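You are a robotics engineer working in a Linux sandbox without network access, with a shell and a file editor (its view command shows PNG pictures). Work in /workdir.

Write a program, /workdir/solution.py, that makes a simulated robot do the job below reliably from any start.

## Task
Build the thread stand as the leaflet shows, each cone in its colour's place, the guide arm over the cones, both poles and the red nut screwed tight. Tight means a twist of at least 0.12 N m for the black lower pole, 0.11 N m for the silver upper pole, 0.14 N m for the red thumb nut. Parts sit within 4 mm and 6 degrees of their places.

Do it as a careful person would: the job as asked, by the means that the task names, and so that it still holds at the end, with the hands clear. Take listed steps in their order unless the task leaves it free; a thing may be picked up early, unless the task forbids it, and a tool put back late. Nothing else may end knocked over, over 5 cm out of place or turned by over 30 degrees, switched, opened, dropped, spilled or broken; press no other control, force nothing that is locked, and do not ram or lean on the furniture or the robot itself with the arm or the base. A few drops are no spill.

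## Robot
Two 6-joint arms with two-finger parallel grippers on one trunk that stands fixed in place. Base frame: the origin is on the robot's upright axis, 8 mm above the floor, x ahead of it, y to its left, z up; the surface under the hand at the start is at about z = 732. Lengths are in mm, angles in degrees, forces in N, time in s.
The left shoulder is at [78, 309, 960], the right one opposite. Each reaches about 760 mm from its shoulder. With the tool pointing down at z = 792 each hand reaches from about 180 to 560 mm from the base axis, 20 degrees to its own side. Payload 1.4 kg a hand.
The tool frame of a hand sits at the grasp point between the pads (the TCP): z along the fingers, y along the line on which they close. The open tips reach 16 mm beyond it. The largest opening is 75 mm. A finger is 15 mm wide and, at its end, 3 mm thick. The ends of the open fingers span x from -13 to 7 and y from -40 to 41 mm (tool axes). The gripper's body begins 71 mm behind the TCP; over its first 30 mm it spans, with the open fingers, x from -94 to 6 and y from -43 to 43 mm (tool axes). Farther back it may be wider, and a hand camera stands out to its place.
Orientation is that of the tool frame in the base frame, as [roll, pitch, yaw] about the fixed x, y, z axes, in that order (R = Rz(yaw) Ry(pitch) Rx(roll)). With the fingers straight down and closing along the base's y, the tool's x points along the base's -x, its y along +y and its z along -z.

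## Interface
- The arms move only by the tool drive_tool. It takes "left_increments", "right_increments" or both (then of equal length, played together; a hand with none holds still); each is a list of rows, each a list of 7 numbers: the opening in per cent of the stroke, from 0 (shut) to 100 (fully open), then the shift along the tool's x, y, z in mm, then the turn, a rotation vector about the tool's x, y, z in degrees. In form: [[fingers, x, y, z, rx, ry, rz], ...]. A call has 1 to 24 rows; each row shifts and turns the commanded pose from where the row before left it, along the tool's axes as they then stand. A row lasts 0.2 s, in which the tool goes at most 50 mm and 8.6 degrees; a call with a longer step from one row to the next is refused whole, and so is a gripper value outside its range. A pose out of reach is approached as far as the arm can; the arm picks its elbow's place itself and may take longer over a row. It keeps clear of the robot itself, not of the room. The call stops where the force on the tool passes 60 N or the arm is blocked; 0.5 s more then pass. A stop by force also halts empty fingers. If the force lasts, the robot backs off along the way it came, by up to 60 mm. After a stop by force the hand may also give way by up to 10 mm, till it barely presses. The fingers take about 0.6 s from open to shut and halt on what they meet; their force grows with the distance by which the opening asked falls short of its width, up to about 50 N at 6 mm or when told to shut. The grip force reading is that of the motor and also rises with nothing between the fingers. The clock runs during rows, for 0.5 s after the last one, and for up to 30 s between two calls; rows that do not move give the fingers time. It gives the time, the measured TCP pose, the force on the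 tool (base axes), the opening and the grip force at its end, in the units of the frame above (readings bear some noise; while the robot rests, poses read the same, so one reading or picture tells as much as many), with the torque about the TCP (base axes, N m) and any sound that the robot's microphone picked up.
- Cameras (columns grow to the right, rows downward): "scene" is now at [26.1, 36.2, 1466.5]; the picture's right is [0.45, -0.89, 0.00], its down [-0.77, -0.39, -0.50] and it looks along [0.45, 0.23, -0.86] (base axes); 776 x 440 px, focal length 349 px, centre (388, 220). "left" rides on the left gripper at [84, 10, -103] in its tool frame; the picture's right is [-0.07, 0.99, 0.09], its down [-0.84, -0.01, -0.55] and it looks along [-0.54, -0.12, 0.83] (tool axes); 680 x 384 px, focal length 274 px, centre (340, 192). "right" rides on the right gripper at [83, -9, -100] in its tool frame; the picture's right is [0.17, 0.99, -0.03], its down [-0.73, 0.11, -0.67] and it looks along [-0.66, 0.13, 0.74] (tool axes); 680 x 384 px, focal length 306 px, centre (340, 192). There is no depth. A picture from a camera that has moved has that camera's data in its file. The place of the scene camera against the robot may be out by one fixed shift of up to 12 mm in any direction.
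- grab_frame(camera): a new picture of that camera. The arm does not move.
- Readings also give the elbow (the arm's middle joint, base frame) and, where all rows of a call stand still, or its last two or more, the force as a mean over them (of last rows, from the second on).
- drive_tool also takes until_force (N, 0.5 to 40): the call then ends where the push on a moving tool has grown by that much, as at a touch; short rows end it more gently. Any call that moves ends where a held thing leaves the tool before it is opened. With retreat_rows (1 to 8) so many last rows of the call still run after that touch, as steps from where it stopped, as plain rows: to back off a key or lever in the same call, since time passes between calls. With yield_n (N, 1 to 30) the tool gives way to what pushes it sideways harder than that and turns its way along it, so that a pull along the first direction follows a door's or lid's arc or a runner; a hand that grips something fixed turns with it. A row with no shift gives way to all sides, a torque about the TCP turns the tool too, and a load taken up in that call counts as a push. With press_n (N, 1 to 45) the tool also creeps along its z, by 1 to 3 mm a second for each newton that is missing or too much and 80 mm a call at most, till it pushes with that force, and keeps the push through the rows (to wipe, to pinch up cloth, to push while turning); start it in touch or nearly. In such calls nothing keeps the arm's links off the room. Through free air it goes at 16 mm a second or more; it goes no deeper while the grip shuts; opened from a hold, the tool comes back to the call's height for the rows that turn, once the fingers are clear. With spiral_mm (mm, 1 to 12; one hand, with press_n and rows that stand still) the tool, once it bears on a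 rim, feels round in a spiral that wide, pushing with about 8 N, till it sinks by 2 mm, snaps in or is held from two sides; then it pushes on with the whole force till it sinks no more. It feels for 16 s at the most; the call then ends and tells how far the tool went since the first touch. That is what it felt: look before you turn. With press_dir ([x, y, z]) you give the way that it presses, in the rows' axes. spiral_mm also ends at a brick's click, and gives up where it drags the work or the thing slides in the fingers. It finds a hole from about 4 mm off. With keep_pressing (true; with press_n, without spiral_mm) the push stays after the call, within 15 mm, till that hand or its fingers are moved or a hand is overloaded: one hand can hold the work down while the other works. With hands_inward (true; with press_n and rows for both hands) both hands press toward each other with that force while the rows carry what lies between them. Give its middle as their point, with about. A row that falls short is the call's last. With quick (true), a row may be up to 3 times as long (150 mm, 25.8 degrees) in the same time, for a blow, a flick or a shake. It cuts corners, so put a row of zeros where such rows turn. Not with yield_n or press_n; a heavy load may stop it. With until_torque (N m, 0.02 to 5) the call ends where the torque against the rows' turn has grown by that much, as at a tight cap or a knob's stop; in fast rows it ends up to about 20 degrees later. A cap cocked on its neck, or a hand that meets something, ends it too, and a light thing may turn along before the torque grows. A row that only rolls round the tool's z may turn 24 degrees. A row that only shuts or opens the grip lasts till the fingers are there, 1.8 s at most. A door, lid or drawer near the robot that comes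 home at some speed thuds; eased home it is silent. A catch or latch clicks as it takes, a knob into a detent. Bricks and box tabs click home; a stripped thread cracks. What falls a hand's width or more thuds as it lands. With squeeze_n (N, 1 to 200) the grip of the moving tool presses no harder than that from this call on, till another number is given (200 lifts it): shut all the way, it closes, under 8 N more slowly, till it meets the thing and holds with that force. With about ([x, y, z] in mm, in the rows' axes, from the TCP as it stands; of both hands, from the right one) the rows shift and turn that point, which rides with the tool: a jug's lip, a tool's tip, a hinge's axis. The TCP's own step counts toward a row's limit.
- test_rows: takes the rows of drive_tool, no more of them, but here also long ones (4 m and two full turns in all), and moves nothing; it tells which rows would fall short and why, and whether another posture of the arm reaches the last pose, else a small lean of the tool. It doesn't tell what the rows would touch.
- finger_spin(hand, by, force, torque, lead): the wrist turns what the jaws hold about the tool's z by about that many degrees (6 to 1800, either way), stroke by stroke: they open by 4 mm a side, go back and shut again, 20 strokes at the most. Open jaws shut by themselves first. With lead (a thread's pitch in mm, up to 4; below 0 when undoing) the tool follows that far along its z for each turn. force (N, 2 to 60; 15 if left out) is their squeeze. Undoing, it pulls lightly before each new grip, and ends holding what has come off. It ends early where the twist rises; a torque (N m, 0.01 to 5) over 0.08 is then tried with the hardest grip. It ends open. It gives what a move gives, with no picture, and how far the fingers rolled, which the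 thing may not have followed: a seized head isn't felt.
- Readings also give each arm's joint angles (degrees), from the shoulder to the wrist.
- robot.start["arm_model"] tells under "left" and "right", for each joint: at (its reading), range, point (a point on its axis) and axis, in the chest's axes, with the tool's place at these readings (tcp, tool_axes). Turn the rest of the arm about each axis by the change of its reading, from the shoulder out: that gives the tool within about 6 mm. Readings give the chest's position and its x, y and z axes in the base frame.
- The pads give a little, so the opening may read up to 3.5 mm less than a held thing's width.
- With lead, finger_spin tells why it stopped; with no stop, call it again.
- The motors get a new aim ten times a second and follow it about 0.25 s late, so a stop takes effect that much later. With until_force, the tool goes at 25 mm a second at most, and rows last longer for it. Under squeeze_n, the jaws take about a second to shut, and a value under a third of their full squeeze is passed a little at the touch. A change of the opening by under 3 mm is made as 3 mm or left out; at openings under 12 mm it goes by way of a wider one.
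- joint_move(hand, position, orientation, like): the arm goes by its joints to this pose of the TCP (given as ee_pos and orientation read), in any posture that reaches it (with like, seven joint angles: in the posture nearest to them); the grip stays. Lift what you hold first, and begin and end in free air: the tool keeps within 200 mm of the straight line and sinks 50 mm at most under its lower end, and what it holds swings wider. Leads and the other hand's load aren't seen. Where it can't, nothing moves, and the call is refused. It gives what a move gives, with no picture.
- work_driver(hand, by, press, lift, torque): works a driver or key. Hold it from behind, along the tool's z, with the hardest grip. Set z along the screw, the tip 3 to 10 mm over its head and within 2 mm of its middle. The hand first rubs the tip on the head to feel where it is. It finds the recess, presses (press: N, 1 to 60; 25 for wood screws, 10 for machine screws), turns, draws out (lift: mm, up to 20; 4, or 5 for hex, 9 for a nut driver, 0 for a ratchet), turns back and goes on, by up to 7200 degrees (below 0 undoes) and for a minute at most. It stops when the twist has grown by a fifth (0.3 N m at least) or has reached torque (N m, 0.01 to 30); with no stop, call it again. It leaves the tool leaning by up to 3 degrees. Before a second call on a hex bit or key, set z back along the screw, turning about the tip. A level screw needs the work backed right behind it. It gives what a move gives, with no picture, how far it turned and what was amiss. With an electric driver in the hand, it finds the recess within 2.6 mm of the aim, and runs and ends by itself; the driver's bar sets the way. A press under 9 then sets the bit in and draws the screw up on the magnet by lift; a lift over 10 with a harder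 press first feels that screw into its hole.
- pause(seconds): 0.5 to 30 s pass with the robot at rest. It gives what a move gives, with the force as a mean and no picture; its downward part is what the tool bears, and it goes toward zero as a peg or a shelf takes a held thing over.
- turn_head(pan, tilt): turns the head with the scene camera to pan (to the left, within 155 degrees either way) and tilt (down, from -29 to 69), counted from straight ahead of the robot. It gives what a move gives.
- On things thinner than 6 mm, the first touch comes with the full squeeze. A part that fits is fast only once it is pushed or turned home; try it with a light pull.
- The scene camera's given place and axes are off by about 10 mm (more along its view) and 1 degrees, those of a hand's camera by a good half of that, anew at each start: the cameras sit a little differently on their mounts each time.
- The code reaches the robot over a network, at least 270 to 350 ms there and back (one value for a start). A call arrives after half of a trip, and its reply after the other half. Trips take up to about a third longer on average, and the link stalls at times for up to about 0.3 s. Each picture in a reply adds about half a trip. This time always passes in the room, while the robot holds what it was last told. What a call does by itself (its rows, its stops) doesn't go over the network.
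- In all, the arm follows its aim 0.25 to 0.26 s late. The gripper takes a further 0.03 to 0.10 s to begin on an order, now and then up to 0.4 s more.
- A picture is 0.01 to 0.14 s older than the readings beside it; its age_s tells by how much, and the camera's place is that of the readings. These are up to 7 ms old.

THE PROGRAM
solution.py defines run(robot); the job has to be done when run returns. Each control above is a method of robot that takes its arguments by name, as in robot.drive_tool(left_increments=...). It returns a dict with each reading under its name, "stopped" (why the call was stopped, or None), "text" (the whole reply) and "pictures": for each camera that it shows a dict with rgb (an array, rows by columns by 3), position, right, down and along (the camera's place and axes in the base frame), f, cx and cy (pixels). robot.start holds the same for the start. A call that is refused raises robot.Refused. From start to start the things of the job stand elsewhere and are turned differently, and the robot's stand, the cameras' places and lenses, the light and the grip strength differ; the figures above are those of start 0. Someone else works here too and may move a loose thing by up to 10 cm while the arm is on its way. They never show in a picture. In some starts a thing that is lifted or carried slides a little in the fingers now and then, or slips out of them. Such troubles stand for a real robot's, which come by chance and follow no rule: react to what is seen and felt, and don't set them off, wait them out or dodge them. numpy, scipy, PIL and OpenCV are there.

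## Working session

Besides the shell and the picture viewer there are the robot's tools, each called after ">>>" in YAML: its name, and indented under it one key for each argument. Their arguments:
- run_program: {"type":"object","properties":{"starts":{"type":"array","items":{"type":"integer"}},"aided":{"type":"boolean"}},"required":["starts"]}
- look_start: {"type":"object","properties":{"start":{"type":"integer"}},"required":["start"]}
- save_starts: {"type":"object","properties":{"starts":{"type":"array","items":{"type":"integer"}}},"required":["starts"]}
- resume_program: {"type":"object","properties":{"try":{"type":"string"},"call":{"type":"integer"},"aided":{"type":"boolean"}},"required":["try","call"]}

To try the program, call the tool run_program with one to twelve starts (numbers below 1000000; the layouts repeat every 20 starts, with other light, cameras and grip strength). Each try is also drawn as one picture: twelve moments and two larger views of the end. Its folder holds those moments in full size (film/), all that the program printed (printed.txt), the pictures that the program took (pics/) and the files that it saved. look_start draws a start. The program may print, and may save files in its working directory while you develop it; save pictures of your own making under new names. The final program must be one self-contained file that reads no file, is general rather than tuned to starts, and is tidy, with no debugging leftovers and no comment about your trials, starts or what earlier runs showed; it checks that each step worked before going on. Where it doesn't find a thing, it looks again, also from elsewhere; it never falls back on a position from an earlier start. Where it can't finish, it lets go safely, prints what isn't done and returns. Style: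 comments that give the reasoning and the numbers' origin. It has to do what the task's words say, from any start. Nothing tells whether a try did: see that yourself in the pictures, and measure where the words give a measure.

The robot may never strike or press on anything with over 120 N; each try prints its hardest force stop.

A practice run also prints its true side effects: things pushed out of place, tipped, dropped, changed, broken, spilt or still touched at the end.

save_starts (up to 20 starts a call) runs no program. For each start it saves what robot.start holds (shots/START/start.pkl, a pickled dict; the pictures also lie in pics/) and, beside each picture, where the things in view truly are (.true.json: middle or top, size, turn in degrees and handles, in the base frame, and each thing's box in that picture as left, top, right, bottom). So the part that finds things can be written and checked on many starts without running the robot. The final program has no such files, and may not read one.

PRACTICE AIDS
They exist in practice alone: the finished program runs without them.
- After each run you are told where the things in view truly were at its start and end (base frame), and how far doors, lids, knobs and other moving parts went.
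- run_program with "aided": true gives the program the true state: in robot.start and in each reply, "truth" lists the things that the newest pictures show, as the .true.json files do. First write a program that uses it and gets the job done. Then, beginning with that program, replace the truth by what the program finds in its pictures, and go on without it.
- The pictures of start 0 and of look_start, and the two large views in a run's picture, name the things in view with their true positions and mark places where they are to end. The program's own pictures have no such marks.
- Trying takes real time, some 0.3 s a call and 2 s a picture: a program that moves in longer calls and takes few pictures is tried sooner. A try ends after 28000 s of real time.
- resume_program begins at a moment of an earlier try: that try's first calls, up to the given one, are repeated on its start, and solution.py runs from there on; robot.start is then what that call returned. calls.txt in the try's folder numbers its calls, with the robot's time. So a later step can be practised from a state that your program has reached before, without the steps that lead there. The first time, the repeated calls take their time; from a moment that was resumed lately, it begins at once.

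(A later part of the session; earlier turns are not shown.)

>>> run_program:
  starts: [527,529,533,534,535,536,537,538,539,540]

```text
start 527: the program ran to its end; ended at 2676 s after 1401 calls; force stops 0; side effects: none; picture: runs/039_start527/film.png
truly, at the start (base frame, mm): steel spindle middle [485.0, -90.0, 792.0], turned 147.0 degrees; black cone dish middle [636.0, 295.0, 739.0], turned 111.0 degrees; white cone centre middle [350.0, 261.0, 745.0], turned -74.0 degrees; teal thread cone middle [551.0, 660.0, 784.0], turned -88.0 degrees; steel spindle middle [489.0, -139.0, 792.0], turned 98.0 degrees; black cone dish middle [489.0, 586.0, 739.0], turned -104.0 degrees; white cone centre middle [570.0, 410.0, 745.0], turned -36.0 degrees; cream thread cone middle [395.0, 503.0, 784.0], turned 148.0 degrees; steel spindle middle [492.0, -187.0, 792.0], turned 179.0 degrees; black cone dish middle [610.0, 497.0, 739.0], turned 148.0 degrees; white cone centre middle [458.0, 328.0, 745.0], turned -137.0 degrees; orange thread cone middle [489.0, 419.0, 784.0], turned -95.0 degrees; green guide arm middle [397.0, 75.0, 740.0], turned -103.0 degrees; pink thread eyelet middle [427.0, 1.0, 737.0], turned -85.0 degrees; pink thread eyelet middle [338.0, -146.0, 737.0], turned 4.0 degrees; pink thread eyelet middle [636.0, -104.0, 737.0], turned 71.0 degrees
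truly, at the end (base frame, mm): black cone dish middle [591.0, 85.0, 759.0], turned 99.0 degrees; teal thread cone middle [480.0, 220.0, 808.0], turned -155.0 degrees; black cone dish middle [482.0, 219.0, 759.0], turned -106.0 degrees; cream thread cone middle [536.0, 153.0, 808.0], turned 94.0 degrees; black cone dish middle [536.0, 153.0, 759.0], turned 86.0 degrees; orange thread cone middle [591.0, 86.0, 808.0], turned -126.0 degrees; green guide arm middle [565.0, 176.0, 995.0], turned -51.0 degrees; pink thread eyelet middle [535.0, 153.0, 992.0], turned -158.0 degrees; pink thread eyelet middle [591.0, 86.0, 992.0], turned 32.0 degrees; pink thread eyelet middle [481.0, 220.0, 992.0], turned 165.0 degrees; black lower pole middle [594.0, 200.0, 827.0], turned 156.0 degrees; silver upper pole middle [594.0, 200.0, 949.0], turned -16.0 degrees; red thumb nut middle [594.0, 200.0, 1013.0], turned 19.0 degrees
Trying again: the centre is no longer where it was
Trying again: the teal cone slipped out of the fingers
Trying again: the left arm was stopped: stopped in row 6 (left hand): the held thing left the tool; the commanded pose is now the measured one
Trying again: the eyelet sits beside its seat
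The thread stand is built. Tightened to: lower pole 0.43 N m, nut 0.35 N m, upper pole 0.36 N m.

start 529: the program ran to its end; ended at 2443 s after 1368 calls; force stops 0; side effects: none; picture: runs/039_start529/film.png
truly, at the start (base frame, mm): steel spindle middle [402.0, -232.0, 792.0], turned 156.0 degrees; black cone dish middle [482.0, 333.0, 741.0], turned -6.0 degrees; white cone centre middle [389.0, 195.0, 747.0], turned -46.0 degrees; teal thread cone middle [399.0, 285.0, 784.0], turned 149.0 degrees; steel spindle middle [428.0, -271.0, 792.0], turned 55.0 degrees; black cone dish middle [499.0, 459.0, 741.0], turned -153.0 degrees; white cone centre middle [450.0, 171.0, 747.0], turned -21.0 degrees; cream thread cone middle [611.0, 352.0, 784.0], turned -34.0 degrees; steel spindle middle [455.0, -310.0, 792.0], turned -60.0 degrees; black cone dish middle [698.0, 483.0, 741.0], turned 43.0 degrees; white cone centre middle [338.0, 372.0, 747.0], turned -76.0 degrees; orange thread cone middle [641.0, 248.0, 784.0], turned -106.0 degrees; green guide arm middle [329.0, 43.0, 742.0], turned -94.0 degrees; pink thread eyelet middle [448.0, 50.0, 739.0], turned -179.0 degrees; pink thread eyelet middle [306.0, -66.0, 739.0], turned -136.0 degrees; pink thread eyelet middle [627.0, -187.0, 739.0], turned -50.0 degrees
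truly, at the end (base frame, mm): black cone dish middle [501.0, 94.0, 760.0], turned 34.0 degrees; teal thread cone middle [502.0, 93.0, 807.0], turned 128.0 degrees; black cone dish middle [515.0, 12.0, 760.0], turned -172.0 degrees; cream thread cone middle [515.0, 13.0, 807.0], turned -75.0 degrees; black cone dish middle [528.0, -69.0, 760.0], turned 1.0 degrees; orange thread cone middle [530.0, -69.0, 807.0], turned -156.0 degrees; green guide arm middle [550.0, 18.0, 987.0], turned -81.0 degrees; pink thread eyelet middle [514.0, 12.0, 985.0], turned 140.0 degrees; pink thread eyelet middle [527.0, -70.0, 985.0], turned -178.0 degrees; pink thread eyelet middle [502.0, 94.0, 985.0], turned 3.0 degrees; black lower pole middle [586.0, 24.0, 825.0], turned 15.0 degrees; silver upper pole middle [586.0, 23.0, 943.0], turned -97.0 degrees; red thumb nut middle [586.0, 23.0, 1005.0], turned 130.0 degrees; red ankle cap middle [494.0, 724.0, 742.0], turned -131.0 degrees
Trying again: the centre is no longer where it was
The thread stand is built. Tightened to: lower pole 0.54 N m, nut 0.34 N m, upper pole 0.41 N m.

start 533: the program ran to its end; ended at 2613 s after 1405 calls; force stops 0; side effects: none; picture: runs/039_start533/film.png
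truly, at the start (base frame, mm): steel spindle middle [470.0, -41.0, 803.0], turned -175.0 degrees; black cone dish middle [328.0, 587.0, 751.0], turned 171.0 degrees; white cone centre middle [433.0, 673.0, 756.0], turned 167.0 degrees; teal thread cone middle [709.0, 256.0, 796.0], turned -74.0 degrees; steel spindle middle [473.0, -90.0, 803.0], turned -115.0 degrees; black cone dish middle [469.0, 501.0, 751.0], turned 163.0 degrees; white cone centre middle [488.0, 368.0, 756.0], turned -90.0 degrees; cream thread cone middle [387.0, 477.0, 796.0], turned 12.0 degrees; steel spindle middle [476.0, -139.0, 803.0], turned 179.0 degrees; black cone dish middle [598.0, 608.0, 751.0], turned -153.0 degrees; white cone centre middle [594.0, 405.0, 756.0], turned 87.0 degrees; orange thread cone middle [325.0, 406.0, 796.0], turned 49.0 degrees; green guide arm middle [396.0, 144.0, 752.0], turned -79.0 degrees; pink thread eyelet middle [698.0, 159.0, 749.0], turned 58.0 degrees; pink thread eyelet middle [678.0, 5.0, 749.0], turned 152.0 degrees; pink thread eyelet middle [343.0, 55.0, 749.0], turned -133.0 degrees
truly, at the end (base frame, mm): black cone dish middle [544.0, 184.0, 770.0], turned 112.0 degrees; teal thread cone middle [586.0, 259.0, 819.0], turned -54.0 degrees; black cone dish middle [585.0, 260.0, 770.0], turned -157.0 degrees; cream thread cone middle [545.0, 181.0, 819.0], turned -28.0 degrees; black cone dish middle [504.0, 108.0, 770.0], turned 147.0 degrees; orange thread cone middle [505.0, 107.0, 819.0], turned 9.0 degrees; green guide arm middle [577.0, 166.0, 1007.0], turned -118.0 degrees; pink thread eyelet middle [503.0, 107.0, 1004.0], turned 50.0 degrees; pink thread eyelet middle [544.0, 183.0, 1004.0], turned 176.0 degrees; pink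 thread eyelet middle [585.0, 260.0, 1004.0], turned -112.0 degrees; black lower pole middle [610.0, 148.0, 839.0], turned 43.0 degrees; silver upper pole middle [610.0, 148.0, 960.0], turned 14.0 degrees; red thumb nut middle [610.0, 148.0, 1025.0], turned -167.0 degrees; brass rivet cap middle [355.0, 808.0, 751.0], turned -131.0 degrees; brass rivet cap middle [322.0, 837.0, 751.0], turned -131.0 degrees; brass rivet cap middle [382.0, 839.0, 751.0], turned -131.0 degrees
Trying again: the eyelet is no longer where it was
The thread stand is built. Tightened to: lower pole 0.28 N m, nut 0.33 N m, upper pole 0.28 N m.

start 534: the program ran to its end; ended at 2512 s after 1354 calls; force stops 0; side effects: none; picture: runs/039_start534/film.png
truly, at the start (base frame, mm): steel spindle middle [463.0, -120.0, 802.0], turned 57.0 degrees; black cone dish middle [400.0, 579.0, 749.0], turned -41.0 degrees; white cone centre middle [359.0, 279.0, 755.0], turned -6.0 degrees; teal thread cone middle [523.0, 342.0, 794.0], turned 151.0 degrees; steel spindle middle [462.0, -169.0, 802.0], turned -26.0 degrees; black cone dish middle [543.0, 527.0, 749.0], turned -122.0 degrees; white cone centre middle [419.0, 303.0, 755.0], turned 40.0 degrees; cream thread cone middle [655.0, 365.0, 794.0], turned -108.0 degrees; steel spindle middle [460.0, -218.0, 802.0], turned 67.0 degrees; black cone dish middle [644.0, 472.0, 749.0], turned 171.0 degrees; white cone centre middle [667.0, 655.0, 755.0], turned 145.0 degrees; orange thread cone middle [371.0, 421.0, 794.0], turned -132.0 degrees; green guide arm middle [387.0, 95.0, 750.0], turned -78.0 degrees; pink thread eyelet middle [388.0, -48.0, 747.0], turned 61.0 degrees; pink thread eyelet middle [584.0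, -29.0, 747.0], turned -73.0 degrees; pink thread eyelet middle [608.0, -309.0, 747.0], turned 32.0 degrees
truly, at the end (base frame, mm): black cone dish middle [653.0, 70.0, 769.0], turned -69.0 degrees; teal thread cone middle [521.0, 177.0, 818.0], turned 131.0 degrees; black cone dish middle [586.0, 124.0, 769.0], turned -112.0 degrees; cream thread cone middle [588.0, 125.0, 818.0], turned -107.0 degrees; black cone dish middle [519.0, 178.0, 769.0], turned 142.0 degrees; orange thread cone middle [651.0, 69.0, 818.0], turned 157.0 degrees; green guide arm middle [610.0, 153.0, 1005.0], turned -39.0 degrees; pink thread eyelet middle [653.0, 69.0, 1002.0], turned 81.0 degrees; pink thread eyelet middle [586.0, 123.0, 1002.0], turned -52.0 degrees; pink thread eyelet middle [519.0, 177.0, 1002.0], turned 77.0 degrees; black lower pole middle [633.0, 182.0, 837.0], turned -136.0 degrees; silver upper pole middle [633.0, 182.0, 959.0], turned -101.0 degrees; red thumb nut middle [633.0, 182.0, 1023.0], turned -114.0 degrees
The thread stand is built. Tightened to: lower pole 0.39 N m, nut 0.34 N m, upper pole 0.34 N m.

start 535: the program ran to its end; ended at 2203 s after 1223 calls; force stops 0; side effects: none; picture: runs/039_start535/film.png
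truly, at the start (base frame, mm): steel spindle middle [500.0, -165.0, 810.0], turned -109.0 degrees; black cone dish middle [540.0, 399.0, 757.0], turned -123.0 degrees; white cone centre middle [415.0, 352.0, 763.0], turned 101.0 degrees; teal thread cone middle [401.0, 579.0, 802.0], turned 87.0 degrees; steel spindle middle [478.0, -209.0, 810.0], turned -40.0 degrees; black cone dish middle [504.0, 548.0, 757.0], turned -85.0 degrees; white cone centre middle [639.0, 342.0, 763.0], turned -108.0 degrees; orange thread cone middle [627.0, 649.0, 802.0], turned -81.0 degrees; steel spindle middle [456.0, -252.0, 810.0], turned -169.0 degrees; black cone dish middle [623.0, 522.0, 757.0], turned -100.0 degrees; white cone centre middle [675.0, -25.0, 763.0], turned -13.0 degrees; cream thread cone middle [395.0, 449.0, 802.0], turned 155.0 degrees; green guide arm middle [387.0, 153.0, 758.0], turned -95.0 degrees; pink thread eyelet middle [383.0, -31.0, 755.0], turned 106.0 degrees; pink thread eyelet middle [666.0, -161.0, 755.0], turned 121.0 degrees; pink thread eyelet middle [538.0, -133.0, 755.0], turned 84.0 degrees
truly, at the end (base frame, mm): black cone dish middle [553.0, 32.0, 777.0], turned 168.0 degrees; teal thread cone middle [621.0, 190.0, 826.0], turned 34.0 degrees; black cone dish middle [620.0, 189.0, 777.0], turned -178.0 degrees; orange thread cone middle [589.0, 112.0, 826.0], turned -131.0 degrees; black cone dish middle [586.0, 111.0, 777.0], turned -161.0 degrees; cream thread cone middle [553.0, 33.0, 826.0], turned 111.0 degrees; green guide arm middle [387.0, 153.0, 758.0], turned -95.0 degrees; black lower pole middle [656.0, 81.0, 845.0], turned -29.0 degrees; silver upper pole middle [740.0, 157.0, 764.0], turned 97.0 degrees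; red thumb nut middle [403.0, -238.0, 778.0], turned -145.0 degrees
Trying again: the spindle slipped out of the fingers
Trying again: the spindle slipped out of the fingers
Trying again: the spindle slipped out of the fingers
Trying again: the spindle slipped out of the fingers
Trying again: the upper pole doesn't find its seat
Trying again: the upper pole isn't between the fingers
Trying again: the upper pole isn't between the fingers
Stopped: the upper pole isn't between the fingers. Not done: the upper pole, the guide arm, the nut, the eyelets, the last check.

start 536: the program ran to its end; ended at 2637 s after 1415 calls; force stops 0; side effects: none; picture: runs/039_start536/film.png
truly, at the start (base frame, mm): steel spindle middle [406.0, -238.0, 796.0], turned 84.0 degrees; black cone dish middle [458.0, 491.0, 746.0], turned 2.0 degrees; white cone centre middle [321.0, 210.0, 751.0], turned 70.0 degrees; teal thread cone middle [474.0, 324.0, 789.0], turned -180.0 degrees; steel spindle middle [401.0, -284.0, 796.0], turned 19.0 degrees; black cone dish middle [555.0, 508.0, 746.0], turned -103.0 degrees; white cone centre middle [498.0, 259.0, 751.0], turned -35.0 degrees; cream thread cone middle [593.0, 172.0, 789.0], turned -53.0 degrees; steel spindle middle [396.0, -331.0, 796.0], turned -53.0 degrees; black cone dish middle [565.0, 389.0, 746.0], turned -118.0 degrees; white cone centre middle [571.0, 278.0, 751.0], turned -170.0 degrees; orange thread cone middle [349.0, 359.0, 789.0], turned -83.0 degrees; green guide arm middle [308.0, 3.0, 747.0], turned -95.0 degrees; pink thread eyelet middle [301.0, 1.0, 749.0], turned 31.0 degrees; pink thread eyelet middle [431.0, -440.0, 744.0], turned 84.0 degrees; pink thread eyelet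 middle [352.0, -146.0, 744.0], turned 129.0 degrees
truly, at the end (base frame, mm): black cone dish middle [501.0, -45.0, 764.0], turned -52.0 degrees; teal thread cone middle [506.0, 39.0, 812.0], turned 147.0 degrees; black cone dish middle [507.0, 38.0, 764.0], turned -157.0 degrees; cream thread cone middle [502.0, -46.0, 812.0], turned -67.0 degrees; black cone dish middle [496.0, -127.0, 764.0], turned -122.0 degrees; orange thread cone middle [497.0, -127.0, 812.0], turned -138.0 degrees; green guide arm middle [537.0, -47.0, 992.0], turned -94.0 degrees; pink thread eyelet middle [496.0, -126.0, 989.0], turned 22.0 degrees; pink thread eyelet middle [501.0, -44.0, 989.0], turned 131.0 degrees; pink thread eyelet middle [507.0, 38.0, 989.0], turned 145.0 degrees; black lower pole middle [573.0, -49.0, 830.0], turned 99.0 degrees; silver upper pole middle [573.0, -49.0, 947.0], turned 123.0 degrees; red thumb nut middle [573.0, -49.0, 1009.0], turned -61.0 degrees; brass rivet cap middle [399.0, 650.0, 746.0], turned -92.0 degrees; brass rivet cap middle [401.0, 696.0, 746.0], turned -92.0 degrees; brass rivet cap middle [402.0, 743.0, 746.0], turned -92.0 degrees
Trying again: the right arm was stopped: stopped in row 6 (right hand): the held thing left the tool; the commanded pose is now the measured one
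Trying again: the right arm was stopped: stopped in row 8 (right hand): the held thing left the tool; the commanded pose is now the measured one
Trying again: the hand met something beside the guide arm
Trying again: the hand met something beside the guide arm
Trying again: the hand met something beside the guide arm
Trying again: the hand met something beside the guide arm
The thread stand is built. Tightened to: nut 0.47 N m, lower pole 0.47 N m, upper pole 0.30 N m.

start 537: the program ran to its end; ended at 2398 s after 1295 calls; force stops 0; side effects: none; picture: runs/039_start537/film.png
truly, at the start (base frame, mm): steel spindle middle [481.0, -47.0, 796.0], turned 157.0 degrees; black cone dish middle [420.0, 570.0, 744.0], turned 3.0 degrees; white cone centre middle [471.0, 417.0, 750.0], turned 171.0 degrees; cream thread cone middle [397.0, 414.0, 788.0], turned 84.0 degrees; steel spindle middle [483.0, -95.0, 796.0], turned -171.0 degrees; black cone dish middle [545.0, 663.0, 744.0], turned 176.0 degrees; white cone centre middle [521.0, 520.0, 750.0], turned 61.0 degrees; orange thread cone middle [710.0, 350.0, 788.0], turned 49.0 degrees; steel spindle middle [485.0, -142.0, 796.0], turned 92.0 degrees; black cone dish middle [653.0, 494.0, 744.0], turned -42.0 degrees; white cone centre middle [681.0, 118.0, 750.0], turned -76.0 degrees; teal thread cone middle [555.0, 416.0, 788.0], turned -36.0 degrees; green guide arm middle [376.0, 159.0, 745.0], turned -88.0 degrees; pink thread eyelet middle [366.0, 72.0, 743.0], turned 16.0 degrees; pink thread eyelet middle [451.0, 22.0, 743.0], turned 100.0 degrees; black lower pole middle [562.0, -87.0, 822.0], turned 81.0 degrees
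truly, at the end (base frame, mm): black cone dish middle [544.0, 104.0, 764.0], turned -58.0 degrees; cream thread cone middle [546.0, 274.0, 811.0], turned 65.0 degrees; black cone dish middle [544.0, 188.0, 764.0], turned 126.0 degrees; orange thread cone middle [546.0, 188.0, 811.0], turned 38.0 degrees; black cone dish middle [545.0, 274.0, 764.0], turned -13.0 degrees; teal thread cone middle [543.0, 105.0, 811.0], turned -65.0 degrees; green guide arm middle [581.0, 189.0, 995.0], turned -90.0 degrees; pink thread eyelet middle [543.0, 189.0, 992.0], turned -176.0 degrees; pink thread eyelet middle [544.0, 104.0, 992.0], turned 24.0 degrees; pink thread eyelet middle [545.0, 273.0, 992.0], turned 100.0 degrees; black lower pole middle [617.0, 188.0, 830.0], turned 74.0 degrees; silver upper pole middle [617.0, 188.0, 949.0], turned -84.0 degrees; red thumb nut middle [617.0, 188.0, 1012.0], turned -166.0 degrees
The thread stand is built. Tightened to: lower pole 0.33 N m, nut 0.36 N m, upper pole 0.31 N m.

start 538: the program ran to its end; ended at 2333 s after 1218 calls; force stops 0; side effects: none; picture: runs/039_start538/film.png
truly, at the start (base frame, mm): steel spindle middle [345.0, -260.0, 807.0], turned 9.0 degrees; black cone dish middle [277.0, 486.0, 756.0], turned -124.0 degrees; white cone centre middle [258.0, 139.0, 762.0], turned -104.0 degrees; teal thread cone middle [393.0, 463.0, 799.0], turned -7.0 degrees; steel spindle middle [328.0, -304.0, 807.0], turned -158.0 degrees; black cone dish middle [284.0, 293.0, 756.0], turned -130.0 degrees; white cone centre middle [475.0, 222.0, 762.0], turned -66.0 degrees; orange thread cone middle [503.0, 344.0, 799.0], turned -158.0 degrees; steel spindle middle [312.0, -348.0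, 807.0], turned -89.0 degrees; black cone dish middle [558.0, 414.0, 756.0], turned 173.0 degrees; white cone centre middle [379.0, 354.0, 762.0], turned 43.0 degrees; cream thread cone middle [192.0, 330.0, 799.0], turned 136.0 degrees; green guide arm middle [239.0, -66.0, 757.0], turned 139.0 degrees; pink thread eyelet middle [279.0, 65.0, 754.0], turned -135.0 degrees; pink thread eyelet middle [524.0, -321.0, 754.0], turned -90.0 degrees; pink thread eyelet middle [535.0, -149.0, 754.0], turned 26.0 degrees
truly, at the end (base frame, mm): black cone dish middle [422.0, -10.0, 775.0], turned -123.0 degrees; teal thread cone middle [408.0, 71.0, 822.0], turned -56.0 degrees; black cone dish middle [406.0, 71.0, 775.0], turned 161.0 degrees; orange thread cone middle [423.0, -10.0, 822.0], turned 162.0 degrees; black cone dish middle [438.0, -91.0, 775.0], turned -156.0 degrees; cream thread cone middle [437.0, -89.0, 822.0], turned 36.0 degrees; green guide arm middle [457.0, -4.0, 1001.0], turned -79.0 degrees; pink thread eyelet middle [423.0, -10.0, 999.0], turned -106.0 degrees; pink thread eyelet middle [437.0, -91.0, 999.0], turned -57.0 degrees; pink thread eyelet middle [407.0, 71.0, 999.0], turned 54.0 degrees; black lower pole middle [493.0, 3.0, 840.0], turned -1.0 degrees; silver upper pole middle [493.0, 3.0, 957.0], turned -103.0 degrees; red thumb nut middle [493.0, 3.0, 1019.0], turned -10.0 degrees; brass rivet cap middle [292.0, 731.0, 756.0], turned -123.0 degrees; brass rivet cap middle [259.0, 753.0, 756.0], turned -123.0 degrees; brass rivet cap middle [281.0, 787.0, 756.0], turned -123.0 degrees
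Trying again: the centre is no longer where it was
The thread stand is built. Tightened to: lower pole 0.40 N m, nut 0.33 N m, upper pole 0.35 N m.

start 539: the program ran to its end; ended at 2358 s after 1270 calls; force stops 0; side effects: none; picture: runs/039_start539/film.png
truly, at the start (base frame, mm): steel spindle middle [519.0, -103.0, 802.0], turned -3.0 degrees; black cone dish middle [361.0, 664.0, 750.0], turned -102.0 degrees; white cone centre middle [393.0, 487.0, 756.0], turned 83.0 degrees; teal thread cone middle [584.0, 381.0, 795.0], turned -135.0 degrees; steel spindle middle [492.0, -143.0, 802.0], turned 81.0 degrees; black cone dish middle [508.0, 627.0, 750.0], turned 48.0 degrees; white cone centre middle [332.0, 412.0, 756.0], turned 69.0 degrees; cream thread cone middle [483.0, 488.0, 795.0], turned -46.0 degrees; steel spindle middle [465.0, -183.0, 802.0], turned -13.0 degrees; black cone dish middle [627.0, 657.0, 750.0], turned 119.0 degrees; white cone centre middle [421.0, 408.0, 756.0], turned -96.0 degrees; orange thread cone middle [580.0, 475.0, 795.0], turned -75.0 degrees; green guide arm middle [339.0, 258.0, 751.0], turned -95.0 degrees; pink thread eyelet middle [557.0, -52.0, 748.0], turned -53.0 degrees; pink thread eyelet middle [355.0, 55.0, 748.0], turned -7.0 degrees; pink thread eyelet middle [300.0, -26.0, 748.0], turned -60.0 degrees
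truly, at the end (base frame, mm): black cone dish middle [582.0, 81.0, 769.0], turned -138.0 degrees; teal thread cone middle [468.0, 205.0, 818.0], turned -162.0 degrees; black cone dish middle [524.0, 143.0, 769.0], turned 31.0 degrees; cream thread cone middle [525.0, 144.0, 818.0], turned -83.0 degrees; black cone dish middle [465.0, 206.0, 769.0], turned 73.0 degrees; orange thread cone middle [583.0, 81.0, 818.0], turned -122.0 degrees; green guide arm middle [551.0, 169.0, 1003.0], turned -47.0 degrees; pink thread eyelet middle [466.0, 205.0, 1000.0], turned -70.0 degrees; pink thread eyelet middle [524.0, 144.0, 1000.0], turned 16.0 degrees; pink thread eyelet middle [582.0, 82.0, 1000.0], turned -37.0 degrees; black lower pole middle [578.0, 194.0, 837.0], turned -24.0 degrees; silver upper pole middle [578.0, 194.0, 957.0], turned 151.0 degrees; red thumb nut middle [578.0, 194.0, 1021.0], turned 127.0 degrees
The thread stand is built. Tightened to: lower pole 0.57 N m, nut 0.44 N m, upper pole 0.43 N m.

start 540: the program ran to its end; ended at 2353 s after 1257 calls; force stops 0; side effects: none; picture: runs/039_start540/film.png
truly, at the start (base frame, mm): steel spindle middle [493.0, -98.0, 792.0], turned -142.0 degrees; black cone dish middle [275.0, 515.0, 740.0], turned 13.0 degrees; white cone centre middle [302.0, 310.0, 746.0], turned 131.0 degrees; teal thread cone middle [412.0, 394.0, 784.0], turned -138.0 degrees; steel spindle middle [491.0, -145.0, 792.0], turned 8.0 degrees; black cone dish middle [434.0, 552.0, 740.0], turned -176.0 degrees; white cone centre middle [626.0, 305.0, 746.0], turned 83.0 degrees; orange thread cone middle [499.0, 386.0, 784.0], turned 168.0 degrees; steel spindle middle [489.0, -193.0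, 792.0], turned -153.0 degrees; black cone dish middle [568.0, 515.0, 740.0], turned 115.0 degrees; white cone centre middle [572.0, 684.0, 746.0], turned 36.0 degrees; cream thread cone middle [337.0, 412.0, 784.0], turned -96.0 degrees; green guide arm middle [390.0, 30.0, 741.0], turned -104.0 degrees; pink thread eyelet middle [638.0, -120.0, 739.0], turned 45.0 degrees; pink thread eyelet middle [440.0, -313.0, 739.0], turned -61.0 degrees; pink thread eyelet middle [288.0, -6.0, 739.0], turned 115.0 degrees
truly, at the end (base frame, mm): black cone dish middle [464.0, 237.0, 759.0], turned 21.0 degrees; teal thread cone middle [464.0, 237.0, 807.0], turned -169.0 degrees; black cone dish middle [547.0, 91.0, 759.0], turned -159.0 degrees; orange thread cone middle [508.0, 163.0, 807.0], turned 138.0 degrees; black cone dish middle [506.0, 164.0, 759.0], turned 103.0 degrees; cream thread cone middle [548.0, 93.0, 807.0], turned -136.0 degrees; green guide arm middle [537.0, 182.0, 990.0], turned -61.0 degrees; pink thread eyelet middle [506.0, 164.0, 988.0], turned 37.0 degrees; pink thread eyelet middle [547.0, 91.0, 988.0], turned 12.0 degrees; pink thread eyelet middle [465.0, 237.0, 988.0], turned -175.0 degrees; black lower pole middle [569.0, 200.0, 826.0], turned -149.0 degrees; silver upper pole middle [569.0, 200.0, 945.0], turned -46.0 degrees; red thumb nut middle [569.0, 200.0, 1008.0], turned -47.0 degrees; brass rivet cap middle [255.0, 801.0, 741.0], turned -132.0 degrees; red ankle cap middle [345.0, 776.0, 741.0], turned -132.0 degrees; brass rivet cap middle [283.0, 832.0, 741.0], turned -132.0 degrees
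Trying again: the eyelet slipped out of the fingers
The thread stand is built. Tightened to: lower pole 0.28 N m, nut 0.33 N m, upper pole 0.30 N m.
```

```bash
cd /workdir && ls runs/039_start535 && ls runs/039_start535/pics | wc -l && tail -n 150 runs/039_start535/calls.txt | cut -c1-200 && python3 chk.py 039
```

```text
calls.txt
film
film.png
pics
printed.txt
solution.py
734
1074 1939.6 s grab_frame
1075 1941.0 s drive_tool
1076 1942.1 s drive_tool
1077 1943.3 s drive_tool
1078 1944.5 s drive_tool
1079 1945.6 s drive_tool
1080 1946.7 s drive_tool
1081 1947.7 s drive_tool
1082 1948.8 s drive_tool
1083 1950.9 s drive_tool
1084 1955.7 s drive_tool
1085 1957.0 s drive_tool
1086 1958.1 s drive_tool
1087 1958.5 s grab_frame
1088 1959.2 s grab_frame
1089 1961.5 s drive_tool
1090 1961.8 s grab_frame
1091 1962.5 s grab_frame
1092 1963.9 s drive_tool
1093 1965.9 s drive_tool
1094 1966.4 s grab_frame
1095 1967.1 s grab_frame
1096 1967.9 s grab_frame
1097 1969.4 s drive_tool
1098 1969.8 s grab_frame
1099 1971.2 s drive_tool
1100 1972.3 s drive_tool
1101 1973.4 s drive_tool
1102 1974.5 s drive_tool
1103 1975.6 s drive_tool
1104 1976.6 s drive_tool
1105 1977.7 s drive_tool
1106 1979.6 s drive_tool
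1107 1984.3 s drive_tool
1108 1985.5 s drive_tool
1109 1985.8 s grab_frame
1110 1986.6 s grab_frame
1111 1988.2 s drive_tool
1112 1992.9 s drive_tool
1113 1994.5 s drive_tool
1114 2000.4 s drive_tool
1115 2002.5 s drive_tool
1116 2004.3 s turn_head
1117 2004.7 s grab_frame
1118 2005.5 s grab_frame
1119 2012.6 s drive_tool
1120 2014.9 s drive_tool
1121 2019.7 s drive_tool
1122 2020.0 s grab_frame
1123 2020.7 s grab_frame
1124 2022.5 s drive_tool
1125 2022.9 s grab_frame
1126 2023.5 s grab_frame
1127 2025.5 s drive_tool
1128 2026.0 s grab_frame
1129 2027.4 s drive_tool
1130 2028.5 s drive_tool
1131 2029.6 s drive_tool
1132 2031.6 s drive_tool
1133 2036.3 s drive_tool
1134 2037.6 s drive_tool
1135 2038.7 s drive_tool
1136 2039.0 s grab_frame
1137 2039.7 s grab_frame
1138 2041.8 s drive_tool
1139 2044.1 s drive_tool
1140 2044.5 s grab_frame
1141 2045.1 s grab_frame
1142 2047.8 s drive_tool
1143 2048.1 s grab_frame
1144 2048.8 s grab_frame
1145 2055.1 s drive_tool
1146 2056.2 s drive_tool
1147 2058.7 s drive_tool
1148 2062.8 s drive_tool
1149 2063.2 s grab_frame
1150 2065.3 s drive_tool
1151 2065.7 s grab_frame
1152 2068.9 s drive_tool
1153 2069.3 s grab_frame
1154 2071.5 s drive_tool
1155 2071.9 s grab_frame
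1156 2075.9 s drive_tool
1157 2076.3 s grab_frame
1158 2079.6 s drive_tool
1159 2080.0 s grab_frame
1160 2081.3 s drive_tool
1161 2082.4 s drive_tool
1162 2083.4 s drive_tool
1163 2084.7 s drive_tool
1164 2085.9 s drive_tool
1165 2087.0 s drive_tool
1166 2089.8 s drive_tool
1167 2091.0 s drive_tool
1168 2092.1 s drive_tool
1169 2093.3 s drive_tool
1170 2097.1 s drive_tool
1171 2102.9 s drive_tool
1172 2104.4 s drive_tool
1173 2104.7 s grab_frame
1174 2105.7 s grab_frame
1175 2107.6 s drive_tool
1176 2113.6 s drive_tool
1177 2116.1 s drive_tool
1178 2116.5 s grab_frame
1179 2118.8 s drive_tool
1180 2119.2 s grab_frame
1181 2122.3 s drive_tool
1182 2122.8 s grab_frame
1183 2124.9 s drive_tool
1184 2125.4 s grab_frame
1185 2129.2 s drive_tool
1186 2129.6 s grab_frame
1187 2132.9 s drive_tool
1188 2133.3 s grab_frame
1189 2134.6 s drive_tool
1190 2135.7 s drive_tool
1191 2138.6 s drive_tool
1192 2139.7 s drive_tool
1193 2140.8 s drive_tool
1194 2142.1 s drive_tool
1195 2145.8 s drive_tool
1196 2151.6 s drive_tool
1197 2153.1 s drive_tool
1198 2153.4 s grab_frame
1199 2154.4 s grab_frame
1200 2156.3 s drive_tool
1201 2162.2 s drive_tool
1202 2164.7 s drive_tool
1203 2165.0 s grab_frame
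1204 2167.2 s drive_tool
1205 2167.6 s grab_frame
1206 2170.7 s drive_tool
1207 2171.1 s grab_frame
1208 2173.2 s drive_tool
1209 2173.6 s grab_frame
1210 2177.3 s drive_tool
1211 2177.8 s grab_frame
1212 2181.1 s drive_tool
1213 2181.5 s grab_frame
1214 2182.8 s drive_tool
1215 2184.1 s drive_tool
1216 2185.2 s drive_tool
1217 2187.9 s drive_tool
1218 2189.0 s drive_tool
1219 2190.1 s drive_tool
1220 2191.4 s drive_tool
1221 2195.1 s drive_tool
1222 2200.8 s drive_tool
1223 2202.3 s drive_tool
```

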